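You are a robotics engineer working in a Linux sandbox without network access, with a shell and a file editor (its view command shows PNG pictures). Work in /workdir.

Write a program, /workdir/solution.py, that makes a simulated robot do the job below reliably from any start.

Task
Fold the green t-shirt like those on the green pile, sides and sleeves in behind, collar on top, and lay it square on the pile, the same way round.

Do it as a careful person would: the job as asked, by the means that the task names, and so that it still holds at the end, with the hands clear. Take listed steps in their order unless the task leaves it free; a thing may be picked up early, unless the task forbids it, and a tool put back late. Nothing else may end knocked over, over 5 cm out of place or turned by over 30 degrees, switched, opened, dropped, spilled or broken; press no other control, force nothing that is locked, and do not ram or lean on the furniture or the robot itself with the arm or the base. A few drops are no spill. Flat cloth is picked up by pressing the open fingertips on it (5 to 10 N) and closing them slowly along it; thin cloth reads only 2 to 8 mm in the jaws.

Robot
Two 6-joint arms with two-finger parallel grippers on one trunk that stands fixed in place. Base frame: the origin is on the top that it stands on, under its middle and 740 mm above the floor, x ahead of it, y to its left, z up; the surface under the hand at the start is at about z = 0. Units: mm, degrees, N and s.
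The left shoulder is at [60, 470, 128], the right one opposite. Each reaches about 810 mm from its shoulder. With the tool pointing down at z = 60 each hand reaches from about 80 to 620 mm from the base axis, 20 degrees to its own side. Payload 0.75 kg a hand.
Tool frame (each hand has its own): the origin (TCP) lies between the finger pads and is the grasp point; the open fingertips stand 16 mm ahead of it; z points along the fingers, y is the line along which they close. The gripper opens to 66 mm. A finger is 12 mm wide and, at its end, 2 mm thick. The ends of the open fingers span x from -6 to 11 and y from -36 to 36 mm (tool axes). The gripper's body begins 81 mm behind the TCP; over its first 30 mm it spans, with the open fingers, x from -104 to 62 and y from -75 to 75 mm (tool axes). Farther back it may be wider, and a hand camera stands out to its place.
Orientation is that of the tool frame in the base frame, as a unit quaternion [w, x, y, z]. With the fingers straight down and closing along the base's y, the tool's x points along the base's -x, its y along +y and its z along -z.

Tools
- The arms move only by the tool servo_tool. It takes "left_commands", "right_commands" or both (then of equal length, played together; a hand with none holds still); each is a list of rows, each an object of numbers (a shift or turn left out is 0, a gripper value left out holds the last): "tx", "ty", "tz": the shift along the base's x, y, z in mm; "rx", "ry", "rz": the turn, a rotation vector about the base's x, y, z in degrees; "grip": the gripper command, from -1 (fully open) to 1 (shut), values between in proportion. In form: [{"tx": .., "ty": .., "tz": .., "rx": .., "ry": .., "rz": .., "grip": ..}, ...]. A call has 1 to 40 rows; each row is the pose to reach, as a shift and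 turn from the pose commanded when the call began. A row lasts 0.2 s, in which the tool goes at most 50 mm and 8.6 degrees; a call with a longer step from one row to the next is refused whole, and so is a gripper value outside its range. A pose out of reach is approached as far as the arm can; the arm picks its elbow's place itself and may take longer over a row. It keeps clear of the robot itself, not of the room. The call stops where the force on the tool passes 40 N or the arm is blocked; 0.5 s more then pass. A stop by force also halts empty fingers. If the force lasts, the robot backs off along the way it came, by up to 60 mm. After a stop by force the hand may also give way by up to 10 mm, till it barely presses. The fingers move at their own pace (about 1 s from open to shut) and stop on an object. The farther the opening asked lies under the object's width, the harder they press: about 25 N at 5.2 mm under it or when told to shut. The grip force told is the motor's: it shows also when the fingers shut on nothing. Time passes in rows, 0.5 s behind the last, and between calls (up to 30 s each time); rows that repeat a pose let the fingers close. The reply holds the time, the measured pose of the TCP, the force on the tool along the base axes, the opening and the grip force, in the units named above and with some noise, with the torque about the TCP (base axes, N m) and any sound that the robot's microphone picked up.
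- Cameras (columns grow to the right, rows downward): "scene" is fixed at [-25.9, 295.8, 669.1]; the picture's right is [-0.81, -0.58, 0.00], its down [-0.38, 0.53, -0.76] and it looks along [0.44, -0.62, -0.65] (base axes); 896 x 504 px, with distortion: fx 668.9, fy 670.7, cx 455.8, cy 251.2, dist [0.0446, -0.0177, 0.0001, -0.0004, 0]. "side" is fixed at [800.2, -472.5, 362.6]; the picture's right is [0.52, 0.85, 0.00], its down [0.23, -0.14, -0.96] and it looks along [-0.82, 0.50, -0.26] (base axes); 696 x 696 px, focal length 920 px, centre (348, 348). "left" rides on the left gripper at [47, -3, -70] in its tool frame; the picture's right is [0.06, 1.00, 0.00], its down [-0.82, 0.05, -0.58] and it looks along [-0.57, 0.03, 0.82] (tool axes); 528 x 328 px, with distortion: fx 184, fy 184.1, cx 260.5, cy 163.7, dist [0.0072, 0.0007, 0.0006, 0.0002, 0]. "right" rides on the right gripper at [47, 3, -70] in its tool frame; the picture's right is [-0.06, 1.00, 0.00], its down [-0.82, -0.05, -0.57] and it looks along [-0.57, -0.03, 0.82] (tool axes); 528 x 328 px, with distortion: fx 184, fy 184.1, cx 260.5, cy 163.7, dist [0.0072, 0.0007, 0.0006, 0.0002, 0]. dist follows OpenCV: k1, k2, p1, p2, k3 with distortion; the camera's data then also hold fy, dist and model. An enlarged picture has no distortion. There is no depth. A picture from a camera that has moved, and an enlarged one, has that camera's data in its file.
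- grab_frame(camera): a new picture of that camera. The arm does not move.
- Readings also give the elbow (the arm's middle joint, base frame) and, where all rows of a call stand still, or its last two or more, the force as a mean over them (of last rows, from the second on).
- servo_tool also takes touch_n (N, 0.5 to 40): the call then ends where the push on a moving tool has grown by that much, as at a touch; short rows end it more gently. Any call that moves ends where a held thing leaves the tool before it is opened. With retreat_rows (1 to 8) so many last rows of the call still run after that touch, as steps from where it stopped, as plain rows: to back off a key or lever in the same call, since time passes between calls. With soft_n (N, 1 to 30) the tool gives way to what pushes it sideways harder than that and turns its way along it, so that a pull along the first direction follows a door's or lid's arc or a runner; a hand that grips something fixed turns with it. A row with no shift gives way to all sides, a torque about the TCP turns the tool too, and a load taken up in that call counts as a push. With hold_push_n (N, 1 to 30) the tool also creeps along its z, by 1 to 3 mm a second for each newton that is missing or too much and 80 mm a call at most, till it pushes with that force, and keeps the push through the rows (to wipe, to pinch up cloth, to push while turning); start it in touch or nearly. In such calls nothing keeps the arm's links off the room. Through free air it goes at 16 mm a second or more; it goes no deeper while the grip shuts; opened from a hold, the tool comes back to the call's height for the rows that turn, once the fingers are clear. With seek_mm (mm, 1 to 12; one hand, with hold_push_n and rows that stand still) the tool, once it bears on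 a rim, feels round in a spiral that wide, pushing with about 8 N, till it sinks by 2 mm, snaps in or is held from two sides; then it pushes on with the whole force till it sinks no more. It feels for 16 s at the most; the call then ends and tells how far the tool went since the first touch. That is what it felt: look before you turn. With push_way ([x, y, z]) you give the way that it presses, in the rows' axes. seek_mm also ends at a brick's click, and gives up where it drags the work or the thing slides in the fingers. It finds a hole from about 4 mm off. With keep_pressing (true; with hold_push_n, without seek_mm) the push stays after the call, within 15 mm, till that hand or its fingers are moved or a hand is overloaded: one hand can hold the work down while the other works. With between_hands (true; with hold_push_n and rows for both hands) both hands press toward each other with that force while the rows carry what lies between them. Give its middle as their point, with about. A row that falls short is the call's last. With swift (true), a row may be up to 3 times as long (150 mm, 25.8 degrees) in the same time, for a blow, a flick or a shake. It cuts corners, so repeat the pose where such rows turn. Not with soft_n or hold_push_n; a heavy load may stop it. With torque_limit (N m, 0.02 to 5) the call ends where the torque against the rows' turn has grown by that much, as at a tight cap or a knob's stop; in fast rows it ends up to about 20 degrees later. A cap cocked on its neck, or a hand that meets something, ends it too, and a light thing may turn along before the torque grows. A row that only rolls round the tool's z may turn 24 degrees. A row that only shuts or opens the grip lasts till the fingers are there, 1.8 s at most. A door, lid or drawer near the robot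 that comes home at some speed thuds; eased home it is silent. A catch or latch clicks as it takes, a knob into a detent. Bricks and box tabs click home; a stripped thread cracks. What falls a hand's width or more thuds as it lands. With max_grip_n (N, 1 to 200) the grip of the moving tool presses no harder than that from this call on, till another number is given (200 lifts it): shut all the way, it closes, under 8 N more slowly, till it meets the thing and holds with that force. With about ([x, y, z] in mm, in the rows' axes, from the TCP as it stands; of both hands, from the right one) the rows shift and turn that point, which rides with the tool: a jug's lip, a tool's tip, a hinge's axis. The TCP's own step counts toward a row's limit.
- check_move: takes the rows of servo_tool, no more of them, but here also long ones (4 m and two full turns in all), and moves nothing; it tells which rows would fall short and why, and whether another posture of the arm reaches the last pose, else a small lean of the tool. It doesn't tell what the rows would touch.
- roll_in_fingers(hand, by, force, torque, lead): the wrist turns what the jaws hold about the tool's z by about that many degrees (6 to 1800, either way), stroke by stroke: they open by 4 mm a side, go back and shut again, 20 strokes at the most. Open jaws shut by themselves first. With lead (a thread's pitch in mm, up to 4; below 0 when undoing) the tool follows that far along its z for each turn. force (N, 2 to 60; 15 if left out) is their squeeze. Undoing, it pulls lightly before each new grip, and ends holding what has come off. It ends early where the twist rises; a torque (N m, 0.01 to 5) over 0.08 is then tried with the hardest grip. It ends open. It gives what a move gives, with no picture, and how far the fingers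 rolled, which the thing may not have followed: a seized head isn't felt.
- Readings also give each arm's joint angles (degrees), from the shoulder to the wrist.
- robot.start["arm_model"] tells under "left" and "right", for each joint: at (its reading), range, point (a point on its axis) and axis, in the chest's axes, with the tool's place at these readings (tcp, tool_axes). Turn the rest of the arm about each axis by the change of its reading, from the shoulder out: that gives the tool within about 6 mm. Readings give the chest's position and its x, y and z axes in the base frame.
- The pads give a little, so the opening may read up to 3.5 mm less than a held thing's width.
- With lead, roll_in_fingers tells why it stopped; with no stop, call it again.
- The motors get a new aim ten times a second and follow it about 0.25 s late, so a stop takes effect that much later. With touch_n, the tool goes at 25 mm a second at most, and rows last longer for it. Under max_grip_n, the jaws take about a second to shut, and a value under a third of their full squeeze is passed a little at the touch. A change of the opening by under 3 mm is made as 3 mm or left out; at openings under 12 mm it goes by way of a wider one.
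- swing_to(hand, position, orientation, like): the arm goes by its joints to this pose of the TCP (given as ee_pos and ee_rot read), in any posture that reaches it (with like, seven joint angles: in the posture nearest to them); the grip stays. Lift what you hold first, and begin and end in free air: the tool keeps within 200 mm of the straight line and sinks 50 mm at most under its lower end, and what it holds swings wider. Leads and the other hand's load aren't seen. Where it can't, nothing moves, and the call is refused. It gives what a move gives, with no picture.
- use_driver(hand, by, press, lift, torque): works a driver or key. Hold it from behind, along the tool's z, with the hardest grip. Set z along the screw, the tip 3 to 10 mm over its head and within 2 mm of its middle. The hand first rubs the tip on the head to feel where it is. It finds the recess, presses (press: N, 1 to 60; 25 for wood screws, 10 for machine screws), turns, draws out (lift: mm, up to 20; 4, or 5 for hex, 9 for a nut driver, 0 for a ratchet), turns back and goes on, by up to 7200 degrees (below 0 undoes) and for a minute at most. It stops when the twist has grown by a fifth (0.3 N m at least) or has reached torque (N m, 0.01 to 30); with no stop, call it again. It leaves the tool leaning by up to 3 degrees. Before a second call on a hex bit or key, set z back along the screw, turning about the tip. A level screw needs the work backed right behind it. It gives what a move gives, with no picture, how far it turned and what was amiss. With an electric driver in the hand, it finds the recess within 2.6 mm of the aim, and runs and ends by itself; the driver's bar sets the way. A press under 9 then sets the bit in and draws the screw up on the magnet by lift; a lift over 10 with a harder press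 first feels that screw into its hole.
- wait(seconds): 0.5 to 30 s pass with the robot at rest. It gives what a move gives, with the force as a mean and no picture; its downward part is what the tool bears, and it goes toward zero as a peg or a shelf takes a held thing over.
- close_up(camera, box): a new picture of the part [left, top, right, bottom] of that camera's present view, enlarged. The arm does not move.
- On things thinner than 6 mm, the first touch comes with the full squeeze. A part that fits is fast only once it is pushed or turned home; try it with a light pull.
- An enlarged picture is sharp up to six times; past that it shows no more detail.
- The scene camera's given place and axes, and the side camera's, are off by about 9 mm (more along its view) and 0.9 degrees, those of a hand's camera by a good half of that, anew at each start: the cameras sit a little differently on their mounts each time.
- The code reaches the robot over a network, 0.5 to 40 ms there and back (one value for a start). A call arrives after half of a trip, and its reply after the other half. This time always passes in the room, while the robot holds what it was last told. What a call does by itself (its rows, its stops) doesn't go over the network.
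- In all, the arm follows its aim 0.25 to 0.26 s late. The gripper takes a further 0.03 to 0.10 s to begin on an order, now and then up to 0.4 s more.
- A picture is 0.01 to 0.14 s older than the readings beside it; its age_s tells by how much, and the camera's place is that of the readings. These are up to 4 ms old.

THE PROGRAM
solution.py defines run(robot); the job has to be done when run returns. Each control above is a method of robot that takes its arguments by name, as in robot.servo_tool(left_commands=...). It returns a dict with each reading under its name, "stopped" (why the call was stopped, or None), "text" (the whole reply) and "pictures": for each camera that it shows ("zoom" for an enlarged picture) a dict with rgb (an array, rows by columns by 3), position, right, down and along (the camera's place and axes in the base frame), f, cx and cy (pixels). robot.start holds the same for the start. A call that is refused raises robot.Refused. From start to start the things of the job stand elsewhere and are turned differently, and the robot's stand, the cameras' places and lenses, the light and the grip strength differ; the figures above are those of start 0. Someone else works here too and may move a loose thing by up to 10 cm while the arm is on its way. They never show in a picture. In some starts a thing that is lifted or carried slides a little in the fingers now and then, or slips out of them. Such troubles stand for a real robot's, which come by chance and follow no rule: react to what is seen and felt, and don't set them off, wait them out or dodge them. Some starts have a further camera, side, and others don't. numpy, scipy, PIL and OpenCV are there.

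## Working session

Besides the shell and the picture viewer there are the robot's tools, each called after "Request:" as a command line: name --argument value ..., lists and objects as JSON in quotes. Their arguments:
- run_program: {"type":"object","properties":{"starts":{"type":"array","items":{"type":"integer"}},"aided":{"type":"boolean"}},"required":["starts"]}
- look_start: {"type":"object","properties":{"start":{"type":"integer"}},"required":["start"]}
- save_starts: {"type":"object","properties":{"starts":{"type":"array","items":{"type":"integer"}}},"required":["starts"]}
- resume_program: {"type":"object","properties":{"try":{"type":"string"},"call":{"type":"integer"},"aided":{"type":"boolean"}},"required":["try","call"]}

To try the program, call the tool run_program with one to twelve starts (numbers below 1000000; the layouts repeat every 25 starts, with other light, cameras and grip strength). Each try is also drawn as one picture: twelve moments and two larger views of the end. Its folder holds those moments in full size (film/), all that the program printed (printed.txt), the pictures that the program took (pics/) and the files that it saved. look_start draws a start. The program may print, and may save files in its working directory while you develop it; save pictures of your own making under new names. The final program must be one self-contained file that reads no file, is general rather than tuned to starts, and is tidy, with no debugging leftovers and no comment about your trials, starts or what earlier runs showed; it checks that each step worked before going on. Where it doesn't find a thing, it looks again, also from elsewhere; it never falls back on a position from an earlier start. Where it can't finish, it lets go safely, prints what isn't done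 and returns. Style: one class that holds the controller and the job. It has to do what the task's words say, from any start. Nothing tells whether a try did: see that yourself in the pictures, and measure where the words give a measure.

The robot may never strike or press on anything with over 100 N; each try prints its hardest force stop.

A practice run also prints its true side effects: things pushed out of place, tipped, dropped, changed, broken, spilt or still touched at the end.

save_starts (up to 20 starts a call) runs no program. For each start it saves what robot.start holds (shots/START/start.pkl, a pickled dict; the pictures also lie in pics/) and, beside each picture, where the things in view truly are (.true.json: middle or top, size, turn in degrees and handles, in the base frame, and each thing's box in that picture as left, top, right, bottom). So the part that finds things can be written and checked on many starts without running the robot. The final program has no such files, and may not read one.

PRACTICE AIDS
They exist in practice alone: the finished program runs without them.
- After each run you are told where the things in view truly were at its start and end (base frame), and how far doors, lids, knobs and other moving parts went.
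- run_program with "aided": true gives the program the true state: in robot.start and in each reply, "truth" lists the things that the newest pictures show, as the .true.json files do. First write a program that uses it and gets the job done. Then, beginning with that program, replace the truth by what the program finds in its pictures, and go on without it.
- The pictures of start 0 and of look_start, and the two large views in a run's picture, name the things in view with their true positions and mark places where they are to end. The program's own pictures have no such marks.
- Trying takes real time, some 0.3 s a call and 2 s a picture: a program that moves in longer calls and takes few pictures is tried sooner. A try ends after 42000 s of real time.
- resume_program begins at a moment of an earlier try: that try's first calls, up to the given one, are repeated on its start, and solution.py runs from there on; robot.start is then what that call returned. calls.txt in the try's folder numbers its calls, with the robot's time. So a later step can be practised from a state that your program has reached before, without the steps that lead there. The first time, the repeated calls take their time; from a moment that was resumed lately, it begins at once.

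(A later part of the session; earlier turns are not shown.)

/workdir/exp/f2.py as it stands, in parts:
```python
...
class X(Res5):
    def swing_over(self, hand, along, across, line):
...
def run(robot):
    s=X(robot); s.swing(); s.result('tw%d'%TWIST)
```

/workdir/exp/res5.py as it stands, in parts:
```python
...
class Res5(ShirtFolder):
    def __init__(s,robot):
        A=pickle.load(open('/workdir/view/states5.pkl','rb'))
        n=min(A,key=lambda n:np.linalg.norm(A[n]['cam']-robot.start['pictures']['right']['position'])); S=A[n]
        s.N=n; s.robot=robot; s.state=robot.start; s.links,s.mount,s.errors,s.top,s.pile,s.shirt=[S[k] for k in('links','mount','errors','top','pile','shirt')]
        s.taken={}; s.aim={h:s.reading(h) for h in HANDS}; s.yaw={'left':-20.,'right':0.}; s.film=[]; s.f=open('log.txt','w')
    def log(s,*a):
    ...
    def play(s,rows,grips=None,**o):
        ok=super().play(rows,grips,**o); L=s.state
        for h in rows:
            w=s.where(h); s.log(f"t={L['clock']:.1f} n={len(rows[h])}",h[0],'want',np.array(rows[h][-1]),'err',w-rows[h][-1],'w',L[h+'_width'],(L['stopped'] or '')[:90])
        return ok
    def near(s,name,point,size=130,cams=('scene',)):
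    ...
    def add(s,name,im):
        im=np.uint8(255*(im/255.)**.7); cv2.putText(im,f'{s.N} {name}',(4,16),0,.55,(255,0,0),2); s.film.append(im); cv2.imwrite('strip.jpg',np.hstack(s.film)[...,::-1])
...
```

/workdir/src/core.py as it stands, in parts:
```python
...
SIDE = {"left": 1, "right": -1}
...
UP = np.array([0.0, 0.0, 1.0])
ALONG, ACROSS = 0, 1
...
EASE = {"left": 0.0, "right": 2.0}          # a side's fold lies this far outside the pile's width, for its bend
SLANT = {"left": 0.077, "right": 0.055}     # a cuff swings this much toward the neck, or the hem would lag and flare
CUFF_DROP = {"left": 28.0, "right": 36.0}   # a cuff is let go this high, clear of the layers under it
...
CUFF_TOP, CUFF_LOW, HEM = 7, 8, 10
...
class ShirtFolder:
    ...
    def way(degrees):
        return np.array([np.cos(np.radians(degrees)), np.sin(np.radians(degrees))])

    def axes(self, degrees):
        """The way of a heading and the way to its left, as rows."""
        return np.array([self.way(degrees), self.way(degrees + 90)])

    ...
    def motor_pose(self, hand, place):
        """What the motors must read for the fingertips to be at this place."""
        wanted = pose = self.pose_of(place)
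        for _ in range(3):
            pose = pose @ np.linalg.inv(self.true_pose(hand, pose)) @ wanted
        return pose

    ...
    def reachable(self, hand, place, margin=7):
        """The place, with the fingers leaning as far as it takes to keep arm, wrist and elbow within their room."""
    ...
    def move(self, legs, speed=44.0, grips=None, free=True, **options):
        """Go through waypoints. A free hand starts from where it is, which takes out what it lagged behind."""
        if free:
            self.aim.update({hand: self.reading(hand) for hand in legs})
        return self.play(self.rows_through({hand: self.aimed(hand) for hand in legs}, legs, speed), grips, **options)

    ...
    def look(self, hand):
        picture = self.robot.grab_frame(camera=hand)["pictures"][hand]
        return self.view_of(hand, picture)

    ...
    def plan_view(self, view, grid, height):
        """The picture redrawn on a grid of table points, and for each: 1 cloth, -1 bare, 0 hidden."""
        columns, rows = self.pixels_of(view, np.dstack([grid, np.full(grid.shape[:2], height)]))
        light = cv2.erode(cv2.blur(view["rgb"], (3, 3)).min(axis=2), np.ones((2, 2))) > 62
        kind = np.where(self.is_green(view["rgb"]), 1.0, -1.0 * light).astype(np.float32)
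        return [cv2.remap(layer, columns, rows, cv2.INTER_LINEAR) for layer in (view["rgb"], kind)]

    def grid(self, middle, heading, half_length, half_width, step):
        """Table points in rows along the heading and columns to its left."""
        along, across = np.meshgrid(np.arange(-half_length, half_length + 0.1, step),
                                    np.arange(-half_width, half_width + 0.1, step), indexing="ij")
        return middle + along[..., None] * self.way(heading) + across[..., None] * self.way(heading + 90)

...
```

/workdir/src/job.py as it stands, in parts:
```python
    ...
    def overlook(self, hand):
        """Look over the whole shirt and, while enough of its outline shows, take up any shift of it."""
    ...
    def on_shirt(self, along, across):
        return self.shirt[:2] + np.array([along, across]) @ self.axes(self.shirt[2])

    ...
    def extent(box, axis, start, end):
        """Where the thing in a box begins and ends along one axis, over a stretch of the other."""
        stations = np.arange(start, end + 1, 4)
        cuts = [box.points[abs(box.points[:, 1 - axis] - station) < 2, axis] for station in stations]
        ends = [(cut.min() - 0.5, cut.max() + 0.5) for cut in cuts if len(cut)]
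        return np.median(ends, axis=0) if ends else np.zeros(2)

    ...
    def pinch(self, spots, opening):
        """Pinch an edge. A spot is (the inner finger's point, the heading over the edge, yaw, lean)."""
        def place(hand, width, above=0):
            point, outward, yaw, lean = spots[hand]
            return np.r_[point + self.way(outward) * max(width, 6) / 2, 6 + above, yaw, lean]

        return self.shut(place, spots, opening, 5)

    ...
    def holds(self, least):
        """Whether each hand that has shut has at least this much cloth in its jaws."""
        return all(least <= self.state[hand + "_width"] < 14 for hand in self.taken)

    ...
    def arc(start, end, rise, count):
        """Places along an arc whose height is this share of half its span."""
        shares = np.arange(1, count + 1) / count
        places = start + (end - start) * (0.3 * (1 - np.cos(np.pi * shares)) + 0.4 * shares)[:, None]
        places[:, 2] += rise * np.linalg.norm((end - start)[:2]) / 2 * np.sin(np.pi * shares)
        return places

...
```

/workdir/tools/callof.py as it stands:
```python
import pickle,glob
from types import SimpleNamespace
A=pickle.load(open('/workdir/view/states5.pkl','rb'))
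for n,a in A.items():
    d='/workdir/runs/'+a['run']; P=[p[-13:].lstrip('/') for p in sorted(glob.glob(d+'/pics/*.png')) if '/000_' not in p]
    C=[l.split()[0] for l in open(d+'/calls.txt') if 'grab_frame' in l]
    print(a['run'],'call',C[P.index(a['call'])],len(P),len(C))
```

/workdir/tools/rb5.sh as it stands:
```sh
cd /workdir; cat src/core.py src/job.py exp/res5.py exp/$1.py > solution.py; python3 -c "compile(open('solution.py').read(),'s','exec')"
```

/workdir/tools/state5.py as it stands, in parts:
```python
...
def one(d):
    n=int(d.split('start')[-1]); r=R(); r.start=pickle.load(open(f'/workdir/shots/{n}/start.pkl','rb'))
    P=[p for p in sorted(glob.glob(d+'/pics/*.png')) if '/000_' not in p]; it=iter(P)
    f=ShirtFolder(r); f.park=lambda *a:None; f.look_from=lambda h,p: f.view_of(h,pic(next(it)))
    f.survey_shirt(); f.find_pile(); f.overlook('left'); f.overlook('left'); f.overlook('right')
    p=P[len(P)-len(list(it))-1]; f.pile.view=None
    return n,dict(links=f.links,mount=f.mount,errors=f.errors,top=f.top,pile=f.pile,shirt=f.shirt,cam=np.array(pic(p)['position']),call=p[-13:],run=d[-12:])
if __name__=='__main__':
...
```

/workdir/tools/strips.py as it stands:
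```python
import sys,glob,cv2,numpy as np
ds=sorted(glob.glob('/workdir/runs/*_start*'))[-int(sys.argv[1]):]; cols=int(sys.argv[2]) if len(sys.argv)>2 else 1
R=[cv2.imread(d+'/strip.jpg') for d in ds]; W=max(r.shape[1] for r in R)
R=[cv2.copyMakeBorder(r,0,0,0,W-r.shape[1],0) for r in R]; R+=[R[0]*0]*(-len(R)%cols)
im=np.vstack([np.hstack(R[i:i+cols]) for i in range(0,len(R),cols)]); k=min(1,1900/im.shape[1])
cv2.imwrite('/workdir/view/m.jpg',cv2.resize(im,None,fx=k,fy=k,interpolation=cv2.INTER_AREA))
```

View /workdir/view/m.jpg

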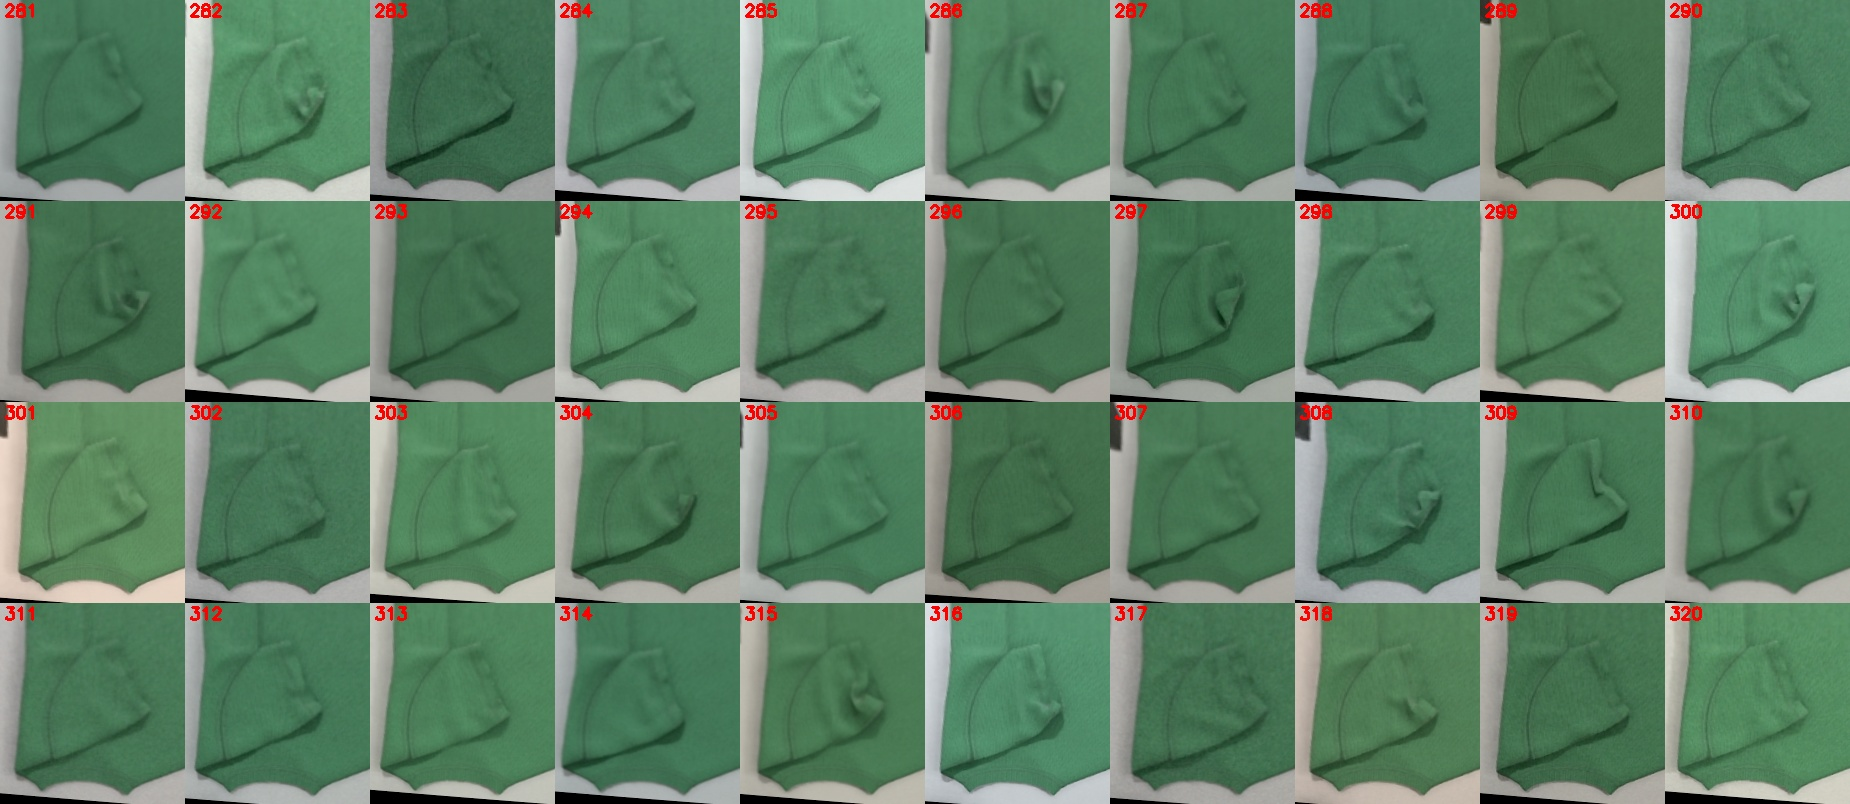

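```bash
cd /workdir && sed -e "s/f.overlook('left'); f.overlook('left'); f.overlook('right')/f.overlook('left')/" -e "s/call=p\[-13:\]/call=p[-13:].lstrip('\/')/" tools/state5.py > tools/state6.py && python3 tools/state6.py 310 315 297 300 308 286 291 304 282 309 && python3 tools/callof.py && sed -i -e "s/robot.start\['pictures'\]\['right'\]\['position'\]/robot.start['pictures']['left']['position']/" -e "s/s.yaw={'left':-20.,'right':0.}/s.yaw={'left':0.,'right':20.}/" exp/res5.py && cat >> exp/res5.py <<'EOF'
    def left(s,name):
        half=s.shirt[3:].reshape(-1,2); cuff=half[CUFF_TOP]+getattr(s,'share',0.43)*(half[CUFF_LOW]-half[CUFF_TOP])-[0,20]
        s.swing_over('left',*cuff,s.pile.width/2+EASE['left'])
        v=s.overlook('left'); g=s.grid(s.shirt[:2],s.shirt[2],230,200,2.); pts=(g[s.plan_view(v,g,5)[1]>0]-s.shirt[:2])@s.axes(s.shirt[2]).T
        print(s.N,name,'left fold',[round(s.extent(SimpleNamespace(points=pts[pts[:,1]<140]),ACROSS,a,a+40)[1]-s.pile.width/2-2) for a in(-180,-100,0,160)])
        s.add(name,s.plan_view(v,s.grid(s.on_shirt(-90,0),s.shirt[2]+180,149.5,125,1.),7)[0])
EOF
cat > exp/f3.py <<'EOF'
class X(Res5):
    def let_go(s,shift):
        P=np.r_[s.on_shirt(-110,-20),20]
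        s.near('held',P,100,cams=('scene','side')); s.add('hand',cv2.resize(s.look('left')['rgb'][20:320,50:470],(420,300)))
        super().let_go(shift); s.near('off',P,100)
def run(robot):
    s=X(robot); s.left('base')
EOF
bash tools/rb5.sh f3
```

```text
[('086_start310', '050_left.png'), ('086_start315', '054_left.png'), ('084_start297', '051_left.png'), ('084_start300', '050_left.png'), ('084_start308', '054_left.png'), ('074_start286', '050_left.png'), ('074_start291', '054_left.png'), ('084_start304', '050_left.png'), ('072_start282', '051_left.png'), ('086_start309', '054_left.png')]
086_start310 call 42 30 30
086_start315 call 45 34 34
084_start297 call 42 33 33
084_start300 call 42 31 31
084_start308 call 45 31 31
074_start286 call 42 31 31
074_start291 call 45 31 31
084_start304 call 42 30 30
072_start282 call 42 30 30
086_start309 call 45 33 33
```

Request:
resume_program --try "086_start310" --call 42

```text
start 310: the program ran to its end; ended at 76 s after 16 calls; force stops 0; side effects: none; picture: runs/100_start310/film.png
truly, at the start (base frame, mm): green t-shirt middle [279.0, -100.0, 2.0], its own corners (two of the hem, then the upper outer ends) [[510.0, 67.0, 2.0], [510.0, -266.0, 2.0], [164.0, -352.0, 3.0], [164.0, 152.0, 3.0]], the middle of its top edge [76.0, -100.0, 2.0], 100% lying open; folded green t-shirt middle [384.0, 286.0, 31.0], turned 98.0 degrees; folded green t-shirt middle [382.0, 289.0, 10.0], turned 96.0 degrees
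truly, at the end (base frame, mm): green t-shirt middle [277.0, -132.0, 4.0], its own corners (two of the hem, then the upper outer ends) [[508.0, -73.0, 8.0], [509.0, -262.0, 2.0], [161.0, -347.0, 2.0], [175.0, -133.0, 25.0]], the middle of its top edge [79.0, -94.0, 2.0], 75% lying open
310 base left fold [-6, -12, -10, -2]
```

Request:
resume_program --try "086_start315" --call 45

```text
start 315: the program ran to its end; ended at 77 s after 16 calls; force stops 0; side effects: none; picture: runs/101_start315/film.png
truly, at the start (base frame, mm): green t-shirt middle [279.0, -100.0, 2.0], its own corners (two of the hem, then the upper outer ends) [[510.0, 67.0, 2.0], [510.0, -266.0, 2.0], [164.0, -352.0, 3.0], [164.0, 152.0, 3.0]], the middle of its top edge [76.0, -100.0, 2.0], 100% lying open; folded green t-shirt middle [287.0, 329.0, 31.0], turned 74.0 degrees; folded green t-shirt middle [292.0, 337.0, 10.0], turned 72.0 degrees
truly, at the end (base frame, mm): green t-shirt middle [275.0, -133.0, 4.0], its own corners (two of the hem, then the upper outer ends) [[502.0, -89.0, 8.0], [509.0, -259.0, 2.0], [162.0, -349.0, 2.0], [158.0, -159.0, 24.0]], the middle of its top edge [78.0, -96.0, 2.0], 75% lying open
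315 base left fold [-9, -17, -15, -7]
```

Request:
resume_program --try "084_start297" --call 42

```text
start 297: the program ran to its end; ended at 80 s after 16 calls; force stops 0; side effects: none; picture: runs/102_start297/film.png
truly, at the start (base frame, mm): green t-shirt middle [279.0, -100.0, 2.0], its own corners (two of the hem, then the upper outer ends) [[510.0, 67.0, 2.0], [511.0, -266.0, 2.0], [164.0, -352.0, 3.0], [164.0, 153.0, 3.0]], the middle of its top edge [76.0, -100.0, 2.0], 100% lying open; folded green t-shirt middle [338.0, 300.0, 31.0], turned 92.0 degrees; folded green t-shirt middle [338.0, 308.0, 10.0], turned 90.0 degrees
truly, at the end (base frame, mm): green t-shirt middle [276.0, -131.0, 4.0], its own corners (two of the hem, then the upper outer ends) [[504.0, -78.0, 8.0], [509.0, -260.0, 2.0], [161.0, -347.0, 2.0], [169.0, -125.0, 29.0]], the middle of its top edge [78.0, -94.0, 2.0], 76% lying open
297 base left fold [-6, -14, -12, -4]
```

Request:
resume_program --try "084_start300" --call 42

```text
start 300: the program ran to its end; ended at 76 s after 16 calls; force stops 0; side effects: none; picture: runs/103_start300/film.png
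truly, at the start (base frame, mm): green t-shirt middle [279.0, -100.0, 2.0], its own corners (two of the hem, then the upper outer ends) [[510.0, 67.0, 2.0], [510.0, -266.0, 2.0], [164.0, -352.0, 3.0], [164.0, 152.0, 3.0]], the middle of its top edge [76.0, -100.0, 2.0], 100% lying open; folded green t-shirt middle [388.0, 282.0, 31.0], turned 80.0 degrees; folded green t-shirt middle [391.0, 294.0, 10.0], turned 77.0 degrees
truly, at the end (base frame, mm): green t-shirt middle [277.0, -133.0, 5.0], its own corners (two of the hem, then the upper outer ends) [[507.0, -89.0, 8.0], [507.0, -261.0, 2.0], [160.0, -345.0, 2.0], [171.0, -131.0, 26.0]], the middle of its top edge [78.0, -91.0, 2.0], 74% lying open
300 base left fold [-17, -23, -21, -9]
```

```bash
cd /workdir; python3 tools/strips.py 4; for d in $(ls -d runs/*_start* | tail -4); do echo $d; cut -c1-170 $d/log.txt | sed -n 3,5p; done
```

```text
runs/100_start310
t=69.3 n=10 l want [209.  115.4   6.    0.3   0.    0. ] err [ 1.2  2.5 -4.8 -0.1  0.1 -0.2] w 2.3 
t=70.4 n=3 l want [ 190.  -150.2   28.     0.3    0.2  -40. ] err [ 0.8  7.6 -7.1  0.5 -0.2  1.3] w 2.3 
t=72.7 n=6 l want [ 190.  -162.2   58.     0.3    0.2  -40. ] err [  4.1   6.3 -10.    0.4   0.1   1.2] w 36.2 
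runs/101_start315
t=69.0 n=10 l want [212.9 119.3   6.   -0.6   0.    0. ] err [ 2.2  0.9 -4.   0.3 -0.3 -0.5] w 2.3 
t=70.2 n=3 l want [ 190.3 -141.    28.    -0.6   -0.4  -40. ] err [ 0.6  4.4 -6.7  0.2 -0.7  1.4] w 2.3 
t=73.4 n=6 l want [ 190.2 -153.    58.    -0.6   -0.4  -40. ] err [  2.5   5.8 -13.7   0.3  -0.6   2. ] w 36.5 
runs/102_start297
t=72.1 n=10 l want [204.  117.4   6.    0.3   0.    0. ] err [ 1.4  3.  -3.3  0.1 -0.3 -0.3] w 3.3 
t=73.2 n=3 l want [ 185.3 -143.    28.     0.3    0.2  -40. ] err [ 0.6  7.5 -8.2  0.2 -0.3  1.4] w 3.1 
t=76.1 n=6 l want [ 185.4 -155.    58.     0.3    0.2  -40. ] err [  1.9   7.9 -12.4   0.3  -0.4   2.1] w 36.1 
runs/103_start300
t=67.9 n=10 l want [204.  116.2   6.    0.4   0.    0. ] err [ 1.4  3.  -5.9  0.2  0.2 -0.3] w 2.2 
t=69.0 n=3 l want [ 186.  -146.2   28.     0.4    0.3  -40. ] err [ 4.4  7.  -2.   0.1 -0.3  1.6] w 2.2 
t=71.5 n=6 l want [ 186.  -158.2   58.     0.4    0.3  -40. ] err [ 5.1  5.6 -6.5  0.3 -0.2  1.1] w 36.2 
```

View /workdir/view/m.jpg

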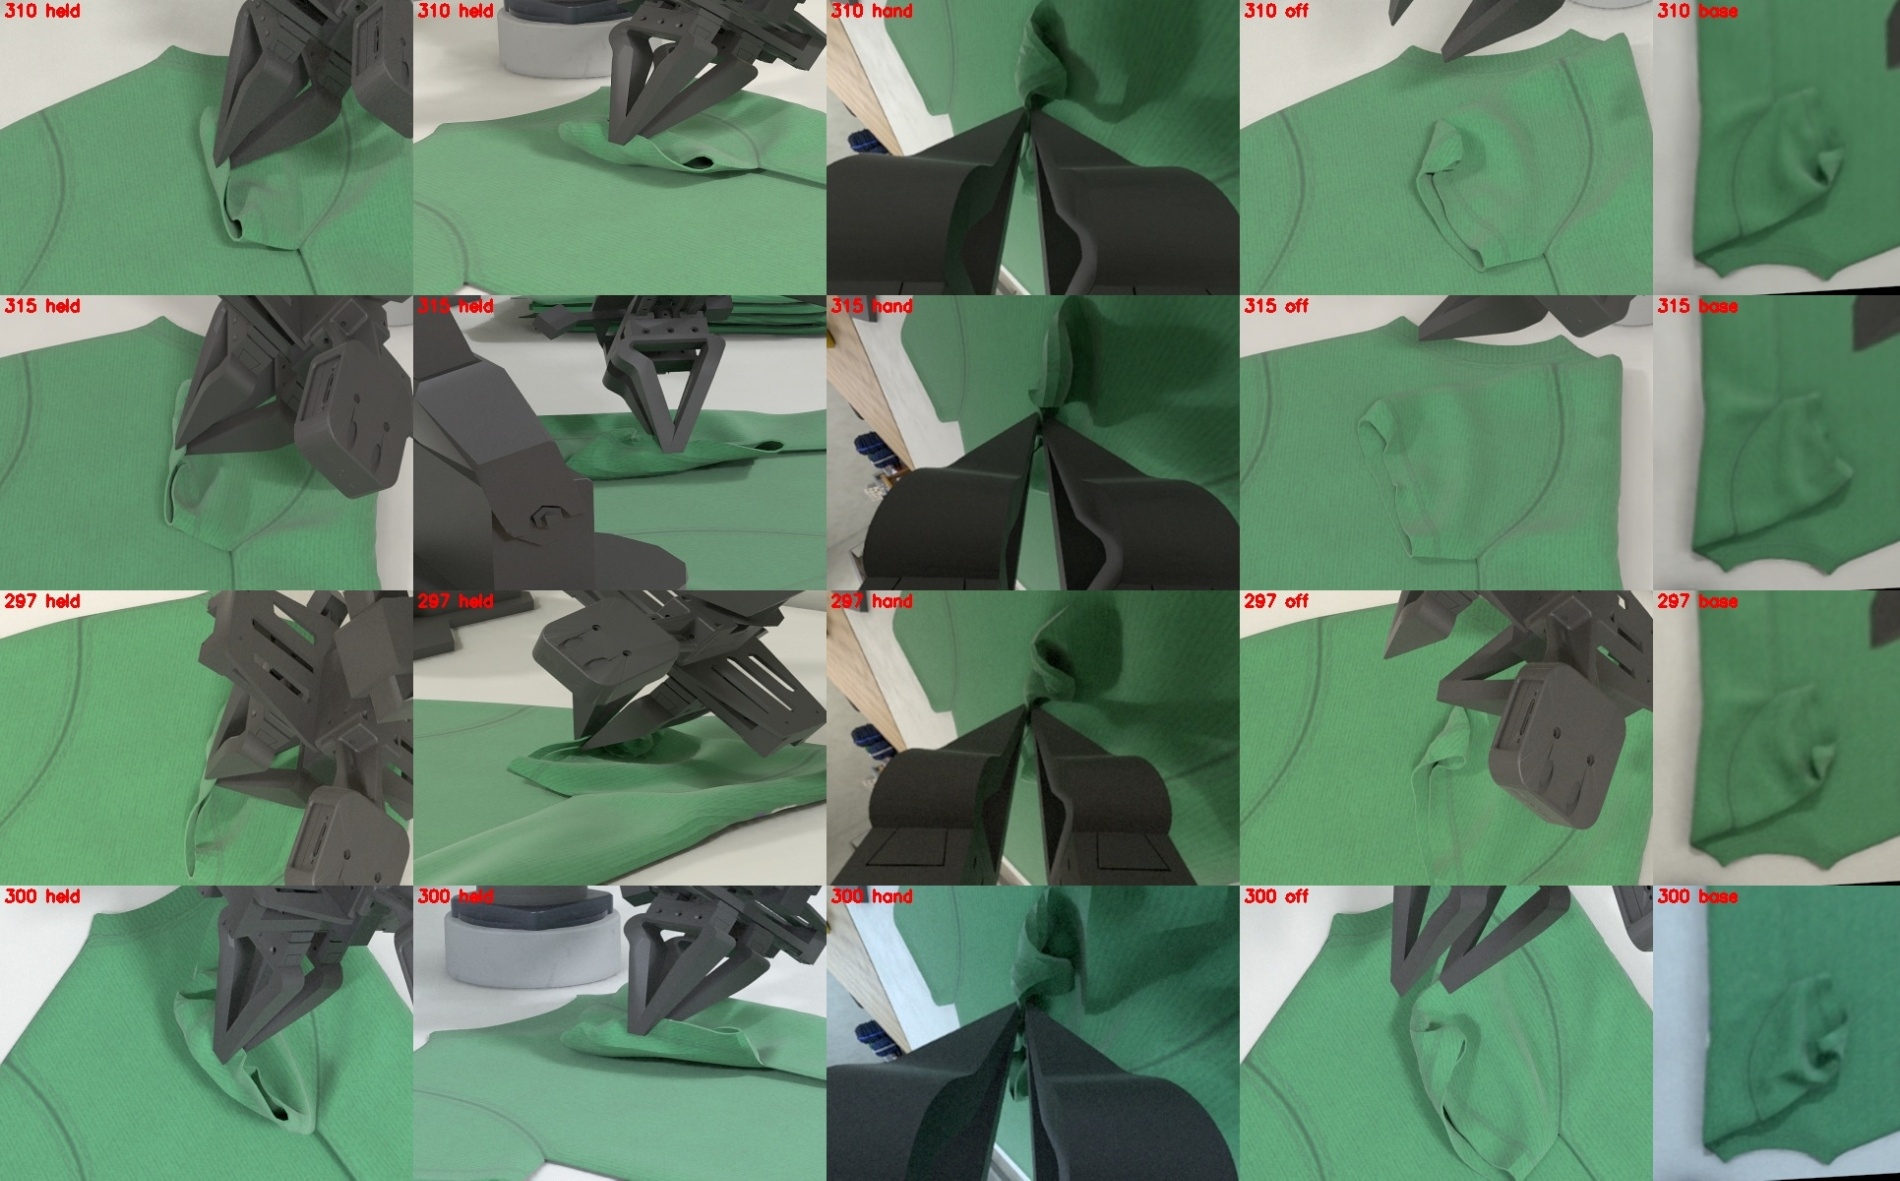

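```bash
cd /workdir && sed -e "s/s.swing(); s.result('tw%d'%TWIST)/s.left('tw%d'%TWIST)/" exp/f2.py > exp/f4.py && bash tools/rb5.sh f4
```

```text
(no output)
```

Request:
resume_program --try "086_start310" --call 42

```text
start 310: the program ran to its end; ended at 74 s after 9 calls; force stops 0; side effects: none; picture: runs/104_start310/film.png
truly, at the start (base frame, mm): green t-shirt middle [279.0, -100.0, 2.0], its own corners (two of the hem, then the upper outer ends) [[510.0, 67.0, 2.0], [510.0, -266.0, 2.0], [164.0, -352.0, 3.0], [164.0, 152.0, 3.0]], the middle of its top edge [76.0, -100.0, 2.0], 100% lying open; folded green t-shirt middle [384.0, 286.0, 31.0], turned 98.0 degrees; folded green t-shirt middle [382.0, 289.0, 10.0], turned 96.0 degrees
truly, at the end (base frame, mm): green t-shirt middle [277.0, -131.0, 4.0], its own corners (two of the hem, then the upper outer ends) [[508.0, -74.0, 8.0], [508.0, -262.0, 2.0], [160.0, -346.0, 2.0], [165.0, -166.0, 17.0]], the middle of its top edge [78.0, -92.0, 2.0], 76% lying open
310 tw30 left fold [-6, -12, -10, -4]
```

Request:
resume_program --try "086_start315" --call 45

```text
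start 315: the program ran to its end; ended at 77 s after 9 calls; force stops 0; side effects: none; picture: runs/105_start315/film.png
truly, at the start (base frame, mm): green t-shirt middle [279.0, -100.0, 2.0], its own corners (two of the hem, then the upper outer ends) [[510.0, 67.0, 2.0], [510.0, -266.0, 2.0], [164.0, -352.0, 3.0], [164.0, 152.0, 3.0]], the middle of its top edge [76.0, -100.0, 2.0], 100% lying open; folded green t-shirt middle [287.0, 329.0, 31.0], turned 74.0 degrees; folded green t-shirt middle [292.0, 337.0, 10.0], turned 72.0 degrees
truly, at the end (base frame, mm): green t-shirt middle [276.0, -133.0, 4.0], its own corners (two of the hem, then the upper outer ends) [[503.0, -84.0, 8.0], [510.0, -260.0, 2.0], [163.0, -350.0, 2.0], [157.0, -164.0, 21.0]], the middle of its top edge [78.0, -97.0, 2.0], 76% lying open
315 tw30 left fold [-9, -15, -13, -5]
```

Request:
resume_program --try "084_start297" --call 42

```text
start 297: the program ran to its end; ended at 80 s after 9 calls; force stops 0; side effects: none; picture: runs/106_start297/film.png
truly, at the start (base frame, mm): green t-shirt middle [279.0, -100.0, 2.0], its own corners (two of the hem, then the upper outer ends) [[510.0, 67.0, 2.0], [511.0, -266.0, 2.0], [164.0, -352.0, 3.0], [164.0, 153.0, 3.0]], the middle of its top edge [76.0, -100.0, 2.0], 100% lying open; folded green t-shirt middle [338.0, 300.0, 31.0], turned 92.0 degrees; folded green t-shirt middle [338.0, 308.0, 10.0], turned 90.0 degrees
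truly, at the end (base frame, mm): green t-shirt middle [277.0, -132.0, 4.0], its own corners (two of the hem, then the upper outer ends) [[506.0, -79.0, 8.0], [509.0, -261.0, 2.0], [161.0, -347.0, 2.0], [171.0, -139.0, 31.0]], the middle of its top edge [78.0, -93.0, 2.0], 76% lying open
297 tw30 left fold [-8, -14, -12, -4]
```

Request:
resume_program --try "084_start300" --call 42

```text
start 300: the program ran to its end; ended at 76 s after 9 calls; force stops 0; side effects: none; picture: runs/107_start300/film.png
truly, at the start (base frame, mm): green t-shirt middle [279.0, -100.0, 2.0], its own corners (two of the hem, then the upper outer ends) [[510.0, 67.0, 2.0], [510.0, -266.0, 2.0], [164.0, -352.0, 3.0], [164.0, 152.0, 3.0]], the middle of its top edge [76.0, -100.0, 2.0], 100% lying open; folded green t-shirt middle [388.0, 282.0, 31.0], turned 80.0 degrees; folded green t-shirt middle [391.0, 294.0, 10.0], turned 77.0 degrees
truly, at the end (base frame, mm): green t-shirt middle [277.0, -133.0, 4.0], its own corners (two of the hem, then the upper outer ends) [[509.0, -83.0, 8.0], [508.0, -262.0, 2.0], [161.0, -346.0, 2.0], [179.0, -146.0, 30.0]], the middle of its top edge [78.0, -92.0, 2.0], 75% lying open
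300 tw30 left fold [-17, -21, -15, -7]
```

```bash
cd /workdir; python3 tools/strips.py 4 4
```

```text
(no output)
```

View /workdir/view/m.jpg

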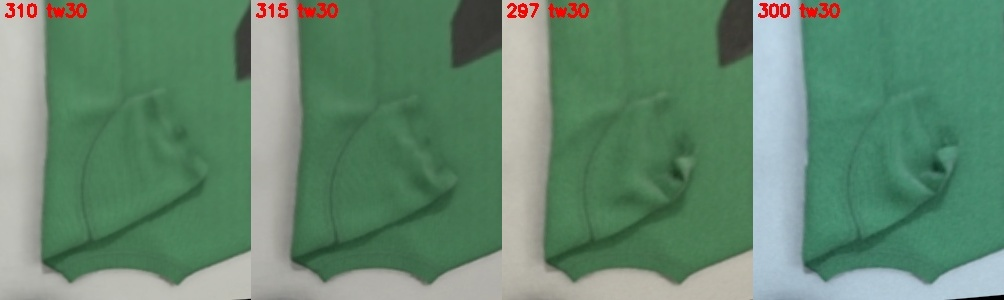

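```bash
cd /workdir && cat > exp/f5.py <<'EOF'
TWIST,PULL,MORE,LIFT=30,18,15,8
class X(Res5):
    def swing_over(self, hand, along, across, line):
        side, heading = SIDE[hand], self.shirt[2]
        spot = self.on_shirt(along, side * across), heading + 90 * side, heading, [0, 0]
        if not (self.pinch({hand: spot}, 36) and self.holds(0.8)):
            self.let_go(25 * UP); print('no hold')
            return
        span, lean = 2 * (across - line), {"left": -40, "right": -20}[hand]
        start = self.taken[hand]
        end, drawn = (self.reachable(hand, np.r_[self.on_shirt(along - SLANT[hand] * span, side * (across - span + short)),
                                         CUFF_DROP[hand]+up, heading+side*tw, lean * self.way(heading + 90)], 0) for short,up,tw in((PULL,0,TWIST),(0,LIFT,TWIST+MORE)))
        last, rows = self.aim[hand][:3, 3], []
        for place, share in zip([*self.arc(start, end, 0.5, 2), end], (0.5, 1, 1)):
            place = np.r_[place[:3], start[3:] + (end[3:] - start[3:]) * share]
            step = self.motor_pose(hand, place)[:3, 3] - last
            place[:3] -= step * max(0, 1 - 147 / max(np.linalg.norm(step), 1))
            last = self.motor_pose(hand, place)[:3, 3]
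            rows.append(place)
        self.play({hand: rows}, swift=True)
        self.move({hand:[drawn]},speed=10,free=False)
        self.let_go(np.r_[-12 * side * self.way(heading + 90), 30])
def run(robot):
    s=X(robot); s.left('tw%d p%d m%d l%d'%(TWIST,PULL,MORE,LIFT))
EOF
bash tools/rb5.sh f5
```

```text
(no output)
```

Request:
resume_program --try "086_start310" --call 42

```text
start 310: the program ran to its end; ended at 76 s after 10 calls; force stops 0; side effects: none; picture: runs/108_start310/film.png
truly, at the start (base frame, mm): green t-shirt middle [279.0, -100.0, 2.0], its own corners (two of the hem, then the upper outer ends) [[510.0, 67.0, 2.0], [510.0, -266.0, 2.0], [164.0, -352.0, 3.0], [164.0, 152.0, 3.0]], the middle of its top edge [76.0, -100.0, 2.0], 100% lying open; folded green t-shirt middle [384.0, 286.0, 31.0], turned 98.0 degrees; folded green t-shirt middle [382.0, 289.0, 10.0], turned 96.0 degrees
truly, at the end (base frame, mm): green t-shirt middle [279.0, -133.0, 5.0], its own corners (two of the hem, then the upper outer ends) [[512.0, -59.0, 7.0], [509.0, -264.0, 2.0], [161.0, -347.0, 2.0], [182.0, -159.0, 26.0]], the middle of its top edge [78.0, -93.0, 2.0], 75% lying open
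310 tw30 p18 m15 l8 left fold [-12, -14, -10, -2]
```

Request:
resume_program --try "086_start315" --call 45

```text
start 315: the program ran to its end; ended at 78 s after 10 calls; force stops 0; side effects: none; picture: runs/109_start315/film.png
truly, at the start (base frame, mm): green t-shirt middle [279.0, -100.0, 2.0], its own corners (two of the hem, then the upper outer ends) [[510.0, 67.0, 2.0], [510.0, -266.0, 2.0], [164.0, -352.0, 3.0], [164.0, 152.0, 3.0]], the middle of its top edge [76.0, -100.0, 2.0], 100% lying open; folded green t-shirt middle [287.0, 329.0, 31.0], turned 74.0 degrees; folded green t-shirt middle [292.0, 337.0, 10.0], turned 72.0 degrees
truly, at the end (base frame, mm): green t-shirt middle [277.0, -134.0, 4.0], its own corners (two of the hem, then the upper outer ends) [[507.0, -71.0, 8.0], [510.0, -261.0, 2.0], [163.0, -350.0, 2.0], [167.0, -173.0, 20.0]], the middle of its top edge [78.0, -97.0, 2.0], 75% lying open
315 tw30 p18 m15 l8 left fold [-13, -17, -13, -5]
```

Request:
resume_program --try "084_start297" --call 42

```text
start 297: the program ran to its end; ended at 81 s after 10 calls; force stops 0; side effects: none; picture: runs/110_start297/film.png
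truly, at the start (base frame, mm): green t-shirt middle [279.0, -100.0, 2.0], its own corners (two of the hem, then the upper outer ends) [[510.0, 67.0, 2.0], [511.0, -266.0, 2.0], [164.0, -352.0, 3.0], [164.0, 153.0, 3.0]], the middle of its top edge [76.0, -100.0, 2.0], 100% lying open; folded green t-shirt middle [338.0, 300.0, 31.0], turned 92.0 degrees; folded green t-shirt middle [338.0, 308.0, 10.0], turned 90.0 degrees
truly, at the end (base frame, mm): green t-shirt middle [277.0, -132.0, 5.0], its own corners (two of the hem, then the upper outer ends) [[508.0, -60.0, 8.0], [508.0, -261.0, 2.0], [161.0, -347.0, 2.0], [177.0, -147.0, 28.0]], the middle of its top edge [78.0, -93.0, 2.0], 75% lying open
297 tw30 p18 m15 l8 left fold [-12, -16, -12, -2]
```

Request:
resume_program --try "084_start300" --call 42

```text
start 300: the program ran to its end; ended at 77 s after 10 calls; force stops 0; side effects: none; picture: runs/111_start300/film.png
truly, at the start (base frame, mm): green t-shirt middle [279.0, -100.0, 2.0], its own corners (two of the hem, then the upper outer ends) [[510.0, 67.0, 2.0], [510.0, -266.0, 2.0], [164.0, -352.0, 3.0], [164.0, 152.0, 3.0]], the middle of its top edge [76.0, -100.0, 2.0], 100% lying open; folded green t-shirt middle [388.0, 282.0, 31.0], turned 80.0 degrees; folded green t-shirt middle [391.0, 294.0, 10.0], turned 77.0 degrees
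truly, at the end (base frame, mm): green t-shirt middle [278.0, -134.0, 5.0], its own corners (two of the hem, then the upper outer ends) [[511.0, -77.0, 8.0], [507.0, -263.0, 2.0], [160.0, -344.0, 2.0], [185.0, -157.0, 31.0]], the middle of its top edge [78.0, -91.0, 2.0], 74% lying open
300 tw30 p18 m15 l8 left fold [-21, -25, -19, -13]
```

```bash
cd /workdir; python3 tools/strips.py 4 4; for d in $(ls -d runs/*_start* | tail -4); do cut -c1-170 $d/log.txt | sed -n 4,5p; done
```

```text
t=69.0 n=3 l want [ 189.9 -132.2   28.    30.3    0.2  -40. ] err [ 1.6  8.5 -6.9 -0.3 -0.2  1.5] w 2.3 
t=69.9 n=2 l want [ 190.  -150.2   36.    45.3    0.2  -40. ] err [ 3.7  8.6 -6.2 -0.1  0.2  1.2] w 2.3 
t=70.0 n=3 l want [ 190.5 -123.    28.    29.4   -0.4  -40. ] err [ 0.9  4.9 -5.2 -0.  -0.4  1.4] w 2.3 
t=70.9 n=2 l want [ 190.3 -141.    36.    44.4   -0.4  -40. ] err [ 3.8  4.7 -5.3  0.   0.1  1.2] w 2.3 
t=73.2 n=3 l want [ 185.3 -125.    28.    30.3    0.2  -40. ] err [ 1.2  8.  -6.8  0.4 -0.3  1.4] w 3.3 
t=74.1 n=2 l want [ 185.3 -143.    36.    45.3    0.2  -40. ] err [ 3.8  7.3 -5.7  0.4  0.2  1.4] w 3.1 
t=69.0 n=3 l want [ 185.8 -128.2   28.    30.4    0.3  -40. ] err [ 4.   7.9 -1.1 -0.6 -0.4  1.5] w 2.2 
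t=70.0 n=2 l want [ 186.  -146.2   36.    45.4    0.3  -40. ] err [ 5.7  6.8 -2.4  0.3  0.4  1.1] w 2.2 
```

View /workdir/view/m.jpg

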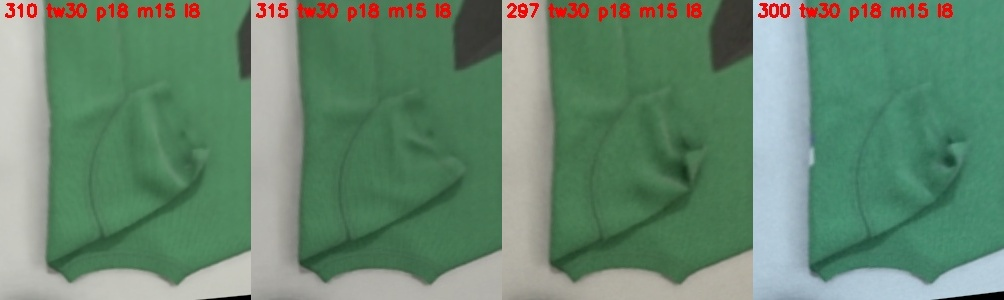

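```bash
cd /workdir && python3 - <<'EOF'
s=open('exp/f5.py').read()
s=s.replace("TWIST,PULL,MORE,LIFT=30,18,15,8","TWIST,PULL,MORE,LIFT,L1,L2=30,0,0,0,-40,-14")
s=s.replace("lean * self.way(heading + 90)], 0) for short,up,tw in((PULL,0,TWIST),(0,LIFT,TWIST+MORE)))","le * self.way(heading + 90)], 0) for short,up,tw,le in((PULL,0,TWIST,L1),(0,LIFT,TWIST+MORE,L2)))")
s=s.replace("'tw%d p%d m%d l%d'%(TWIST,PULL,MORE,LIFT)","'tw%d %d>%d'%(TWIST,L1,L2)")
open('exp/f6.py','w').write(s)
EOF
bash tools/rb5.sh f6
```

```text
(no output)
```

Request:
resume_program --try "086_start310" --call 42

```text
start 310: the program ran to its end; ended at 77 s after 10 calls; force stops 0; side effects: none; picture: runs/112_start310/film.png
truly, at the start (base frame, mm): green t-shirt middle [279.0, -100.0, 2.0], its own corners (two of the hem, then the upper outer ends) [[510.0, 67.0, 2.0], [510.0, -266.0, 2.0], [164.0, -352.0, 3.0], [164.0, 152.0, 3.0]], the middle of its top edge [76.0, -100.0, 2.0], 100% lying open; folded green t-shirt middle [384.0, 286.0, 31.0], turned 98.0 degrees; folded green t-shirt middle [382.0, 289.0, 10.0], turned 96.0 degrees
truly, at the end (base frame, mm): green t-shirt middle [278.0, -133.0, 4.0], its own corners (two of the hem, then the upper outer ends) [[510.0, -74.0, 8.0], [509.0, -263.0, 2.0], [161.0, -347.0, 2.0], [179.0, -149.0, 25.0]], the middle of its top edge [78.0, -94.0, 2.0], 75% lying open
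310 tw30 -40>-14 left fold [-12, -16, -10, -2]
```

Request:
resume_program --try "084_start297" --call 42

```text
start 297: the program ran to its end; ended at 81 s after 10 calls; force stops 0; side effects: none; picture: runs/113_start297/film.png
truly, at the start (base frame, mm): green t-shirt middle [279.0, -100.0, 2.0], its own corners (two of the hem, then the upper outer ends) [[510.0, 67.0, 2.0], [511.0, -266.0, 2.0], [164.0, -352.0, 3.0], [164.0, 153.0, 3.0]], the middle of its top edge [76.0, -100.0, 2.0], 100% lying open; folded green t-shirt middle [338.0, 300.0, 31.0], turned 92.0 degrees; folded green t-shirt middle [338.0, 308.0, 10.0], turned 90.0 degrees
truly, at the end (base frame, mm): green t-shirt middle [277.0, -132.0, 4.0], its own corners (two of the hem, then the upper outer ends) [[506.0, -79.0, 8.0], [508.0, -261.0, 2.0], [161.0, -346.0, 2.0], [177.0, -138.0, 29.0]], the middle of its top edge [78.0, -93.0, 2.0], 75% lying open
297 tw30 -40>-14 left fold [-10, -16, -12, -4]
```

Request:
resume_program --try "084_start300" --call 42

```text
start 300: the program ran to its end; ended at 76 s after 10 calls; force stops 0; side effects: none; picture: runs/114_start300/film.png
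truly, at the start (base frame, mm): green t-shirt middle [279.0, -100.0, 2.0], its own corners (two of the hem, then the upper outer ends) [[510.0, 67.0, 2.0], [510.0, -266.0, 2.0], [164.0, -352.0, 3.0], [164.0, 152.0, 3.0]], the middle of its top edge [76.0, -100.0, 2.0], 100% lying open; folded green t-shirt middle [388.0, 282.0, 31.0], turned 80.0 degrees; folded green t-shirt middle [391.0, 294.0, 10.0], turned 77.0 degrees
truly, at the end (base frame, mm): green t-shirt middle [277.0, -133.0, 4.0], its own corners (two of the hem, then the upper outer ends) [[510.0, -84.0, 8.0], [507.0, -261.0, 2.0], [160.0, -344.0, 2.0], [182.0, -138.0, 27.0]], the middle of its top edge [78.0, -90.0, 2.0], 75% lying open
300 tw30 -40>-14 left fold [-19, -23, -21, -9]
```

```bash
cd /workdir && sed -e 's/=30,0,0,0,-40,-14/=30,0,0,0,-20,-20/' -e 's/^        self.move({hand:\[drawn\]}.*$//' exp/f6.py > exp/f7.py && bash tools/rb5.sh f7
```

```text
(no output)
```

Request:
resume_program --try "086_start310" --call 42

```text
start 310: the program ran to its end; ended at 76 s after 9 calls; force stops 0; side effects: none; picture: runs/115_start310/film.png
truly, at the start (base frame, mm): green t-shirt middle [279.0, -100.0, 2.0], its own corners (two of the hem, then the upper outer ends) [[510.0, 67.0, 2.0], [510.0, -266.0, 2.0], [164.0, -352.0, 3.0], [164.0, 152.0, 3.0]], the middle of its top edge [76.0, -100.0, 2.0], 100% lying open; folded green t-shirt middle [384.0, 286.0, 31.0], turned 98.0 degrees; folded green t-shirt middle [382.0, 289.0, 10.0], turned 96.0 degrees
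truly, at the end (base frame, mm): green t-shirt middle [278.0, -133.0, 5.0], its own corners (two of the hem, then the upper outer ends) [[510.0, -68.0, 8.0], [508.0, -265.0, 2.0], [161.0, -347.0, 2.0], [176.0, -151.0, 29.0]], the middle of its top edge [78.0, -93.0, 2.0], 76% lying open
310 tw30 -20>-20 left fold [-10, -12, -10, -6]
```

Request:
resume_program --try "084_start297" --call 42

```text
start 297: the program ran to its end; ended at 79 s after 9 calls; force stops 0; side effects: none; picture: runs/116_start297/film.png
truly, at the start (base frame, mm): green t-shirt middle [279.0, -100.0, 2.0], its own corners (two of the hem, then the upper outer ends) [[510.0, 67.0, 2.0], [511.0, -266.0, 2.0], [164.0, -352.0, 3.0], [164.0, 153.0, 3.0]], the middle of its top edge [76.0, -100.0, 2.0], 100% lying open; folded green t-shirt middle [338.0, 300.0, 31.0], turned 92.0 degrees; folded green t-shirt middle [338.0, 308.0, 10.0], turned 90.0 degrees
truly, at the end (base frame, mm): green t-shirt middle [278.0, -132.0, 4.0], its own corners (two of the hem, then the upper outer ends) [[508.0, -76.0, 8.0], [508.0, -264.0, 2.0], [161.0, -347.0, 2.0], [170.0, -150.0, 30.0]], the middle of its top edge [78.0, -94.0, 2.0], 75% lying open
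297 tw30 -20>-20 left fold [-8, -14, -12, -8]
```

Request:
resume_program --try "084_start300" --call 42

```text
start 300: the program ran to its end; ended at 75 s after 9 calls; force stops 0; side effects: none; picture: runs/117_start300/film.png
truly, at the start (base frame, mm): green t-shirt middle [279.0, -100.0, 2.0], its own corners (two of the hem, then the upper outer ends) [[510.0, 67.0, 2.0], [510.0, -266.0, 2.0], [164.0, -352.0, 3.0], [164.0, 152.0, 3.0]], the middle of its top edge [76.0, -100.0, 2.0], 100% lying open; folded green t-shirt middle [388.0, 282.0, 31.0], turned 80.0 degrees; folded green t-shirt middle [391.0, 294.0, 10.0], turned 77.0 degrees
truly, at the end (base frame, mm): green t-shirt middle [278.0, -132.0, 4.0], its own corners (two of the hem, then the upper outer ends) [[511.0, -81.0, 7.0], [506.0, -264.0, 2.0], [160.0, -344.0, 2.0], [179.0, -151.0, 31.0]], the middle of its top edge [78.0, -90.0, 2.0], 74% lying open
300 tw30 -20>-20 left fold [-17, -19, -13, -11]
```

```bash
cd /workdir; python3 tools/strips.py 6 6; for d in $(ls -d runs/*_start* | tail -6); do cut -c1-170 $d/log.txt | sed -n 4,5p; done
```

```text
t=69.0 n=3 l want [ 190.  -150.2   28.    30.3    0.2  -40. ] err [ 1.2  7.1 -6.9 -0.4 -0.3  1.5] w 2.3 
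t=70.3 n=4 l want [ 190.  -150.2   28.    30.3    0.1  -14. ] err [ 3.5  5.8 -5.6 -0.  -0.2  0.9] w 2.0 
t=73.2 n=3 l want [ 185.3 -143.    28.    30.3    0.2  -40. ] err [ 0.   7.9 -8.1 -0.5 -0.6  1.7] w 3.3 
t=74.5 n=4 l want [ 185.3 -143.    28.    30.3    0.1  -14. ] err [ 3.4  5.3 -5.6  0.2 -0.1  1. ] w 3.1 
t=69.0 n=3 l want [ 186.  -146.2   28.    30.4    0.3  -40. ] err [ 3.7  7.1 -1.3 -0.3 -0.2  1.6] w 2.2 
t=70.4 n=4 l want [ 186.  -146.2   28.    30.4    0.1  -14. ] err [ 4.6  4.7 -3.7  0.2 -0.   0.9] w 2.2 
t=69.0 n=3 l want [ 190.  -150.2   28.    30.3    0.1  -20. ] err [ 2.9  6.5 -6.4 -0.4 -0.1  1.2] w 2.3 
t=71.9 n=6 l want [ 190.  -162.2   58.    30.3    0.1  -20. ] err [ 4.3  4.8 -6.   0.1  0.   1.4] w 36.2 
t=73.3 n=3 l want [ 185.3 -143.    28.    30.3    0.1  -20. ] err [ 2.   6.9 -7.6 -0.2 -0.2  1.5] w 3.1 
t=75.4 n=6 l want [ 185.4 -155.    58.    30.3    0.1  -20. ] err [ 4.3  6.  -5.7  0.2 -0.2  1.1] w 36.1 
t=69.2 n=3 l want [ 186.  -146.2   28.    30.4    0.1  -20. ] err [ 5.3  6.6 -1.3 -0.3 -0.1  1.4] w 2.2 
t=71.3 n=6 l want [ 186.  -158.2   58.    30.4    0.1  -20. ] err [ 5.2  4.8 -3.7 -0.  -0.   1.3] w 36.3 
```

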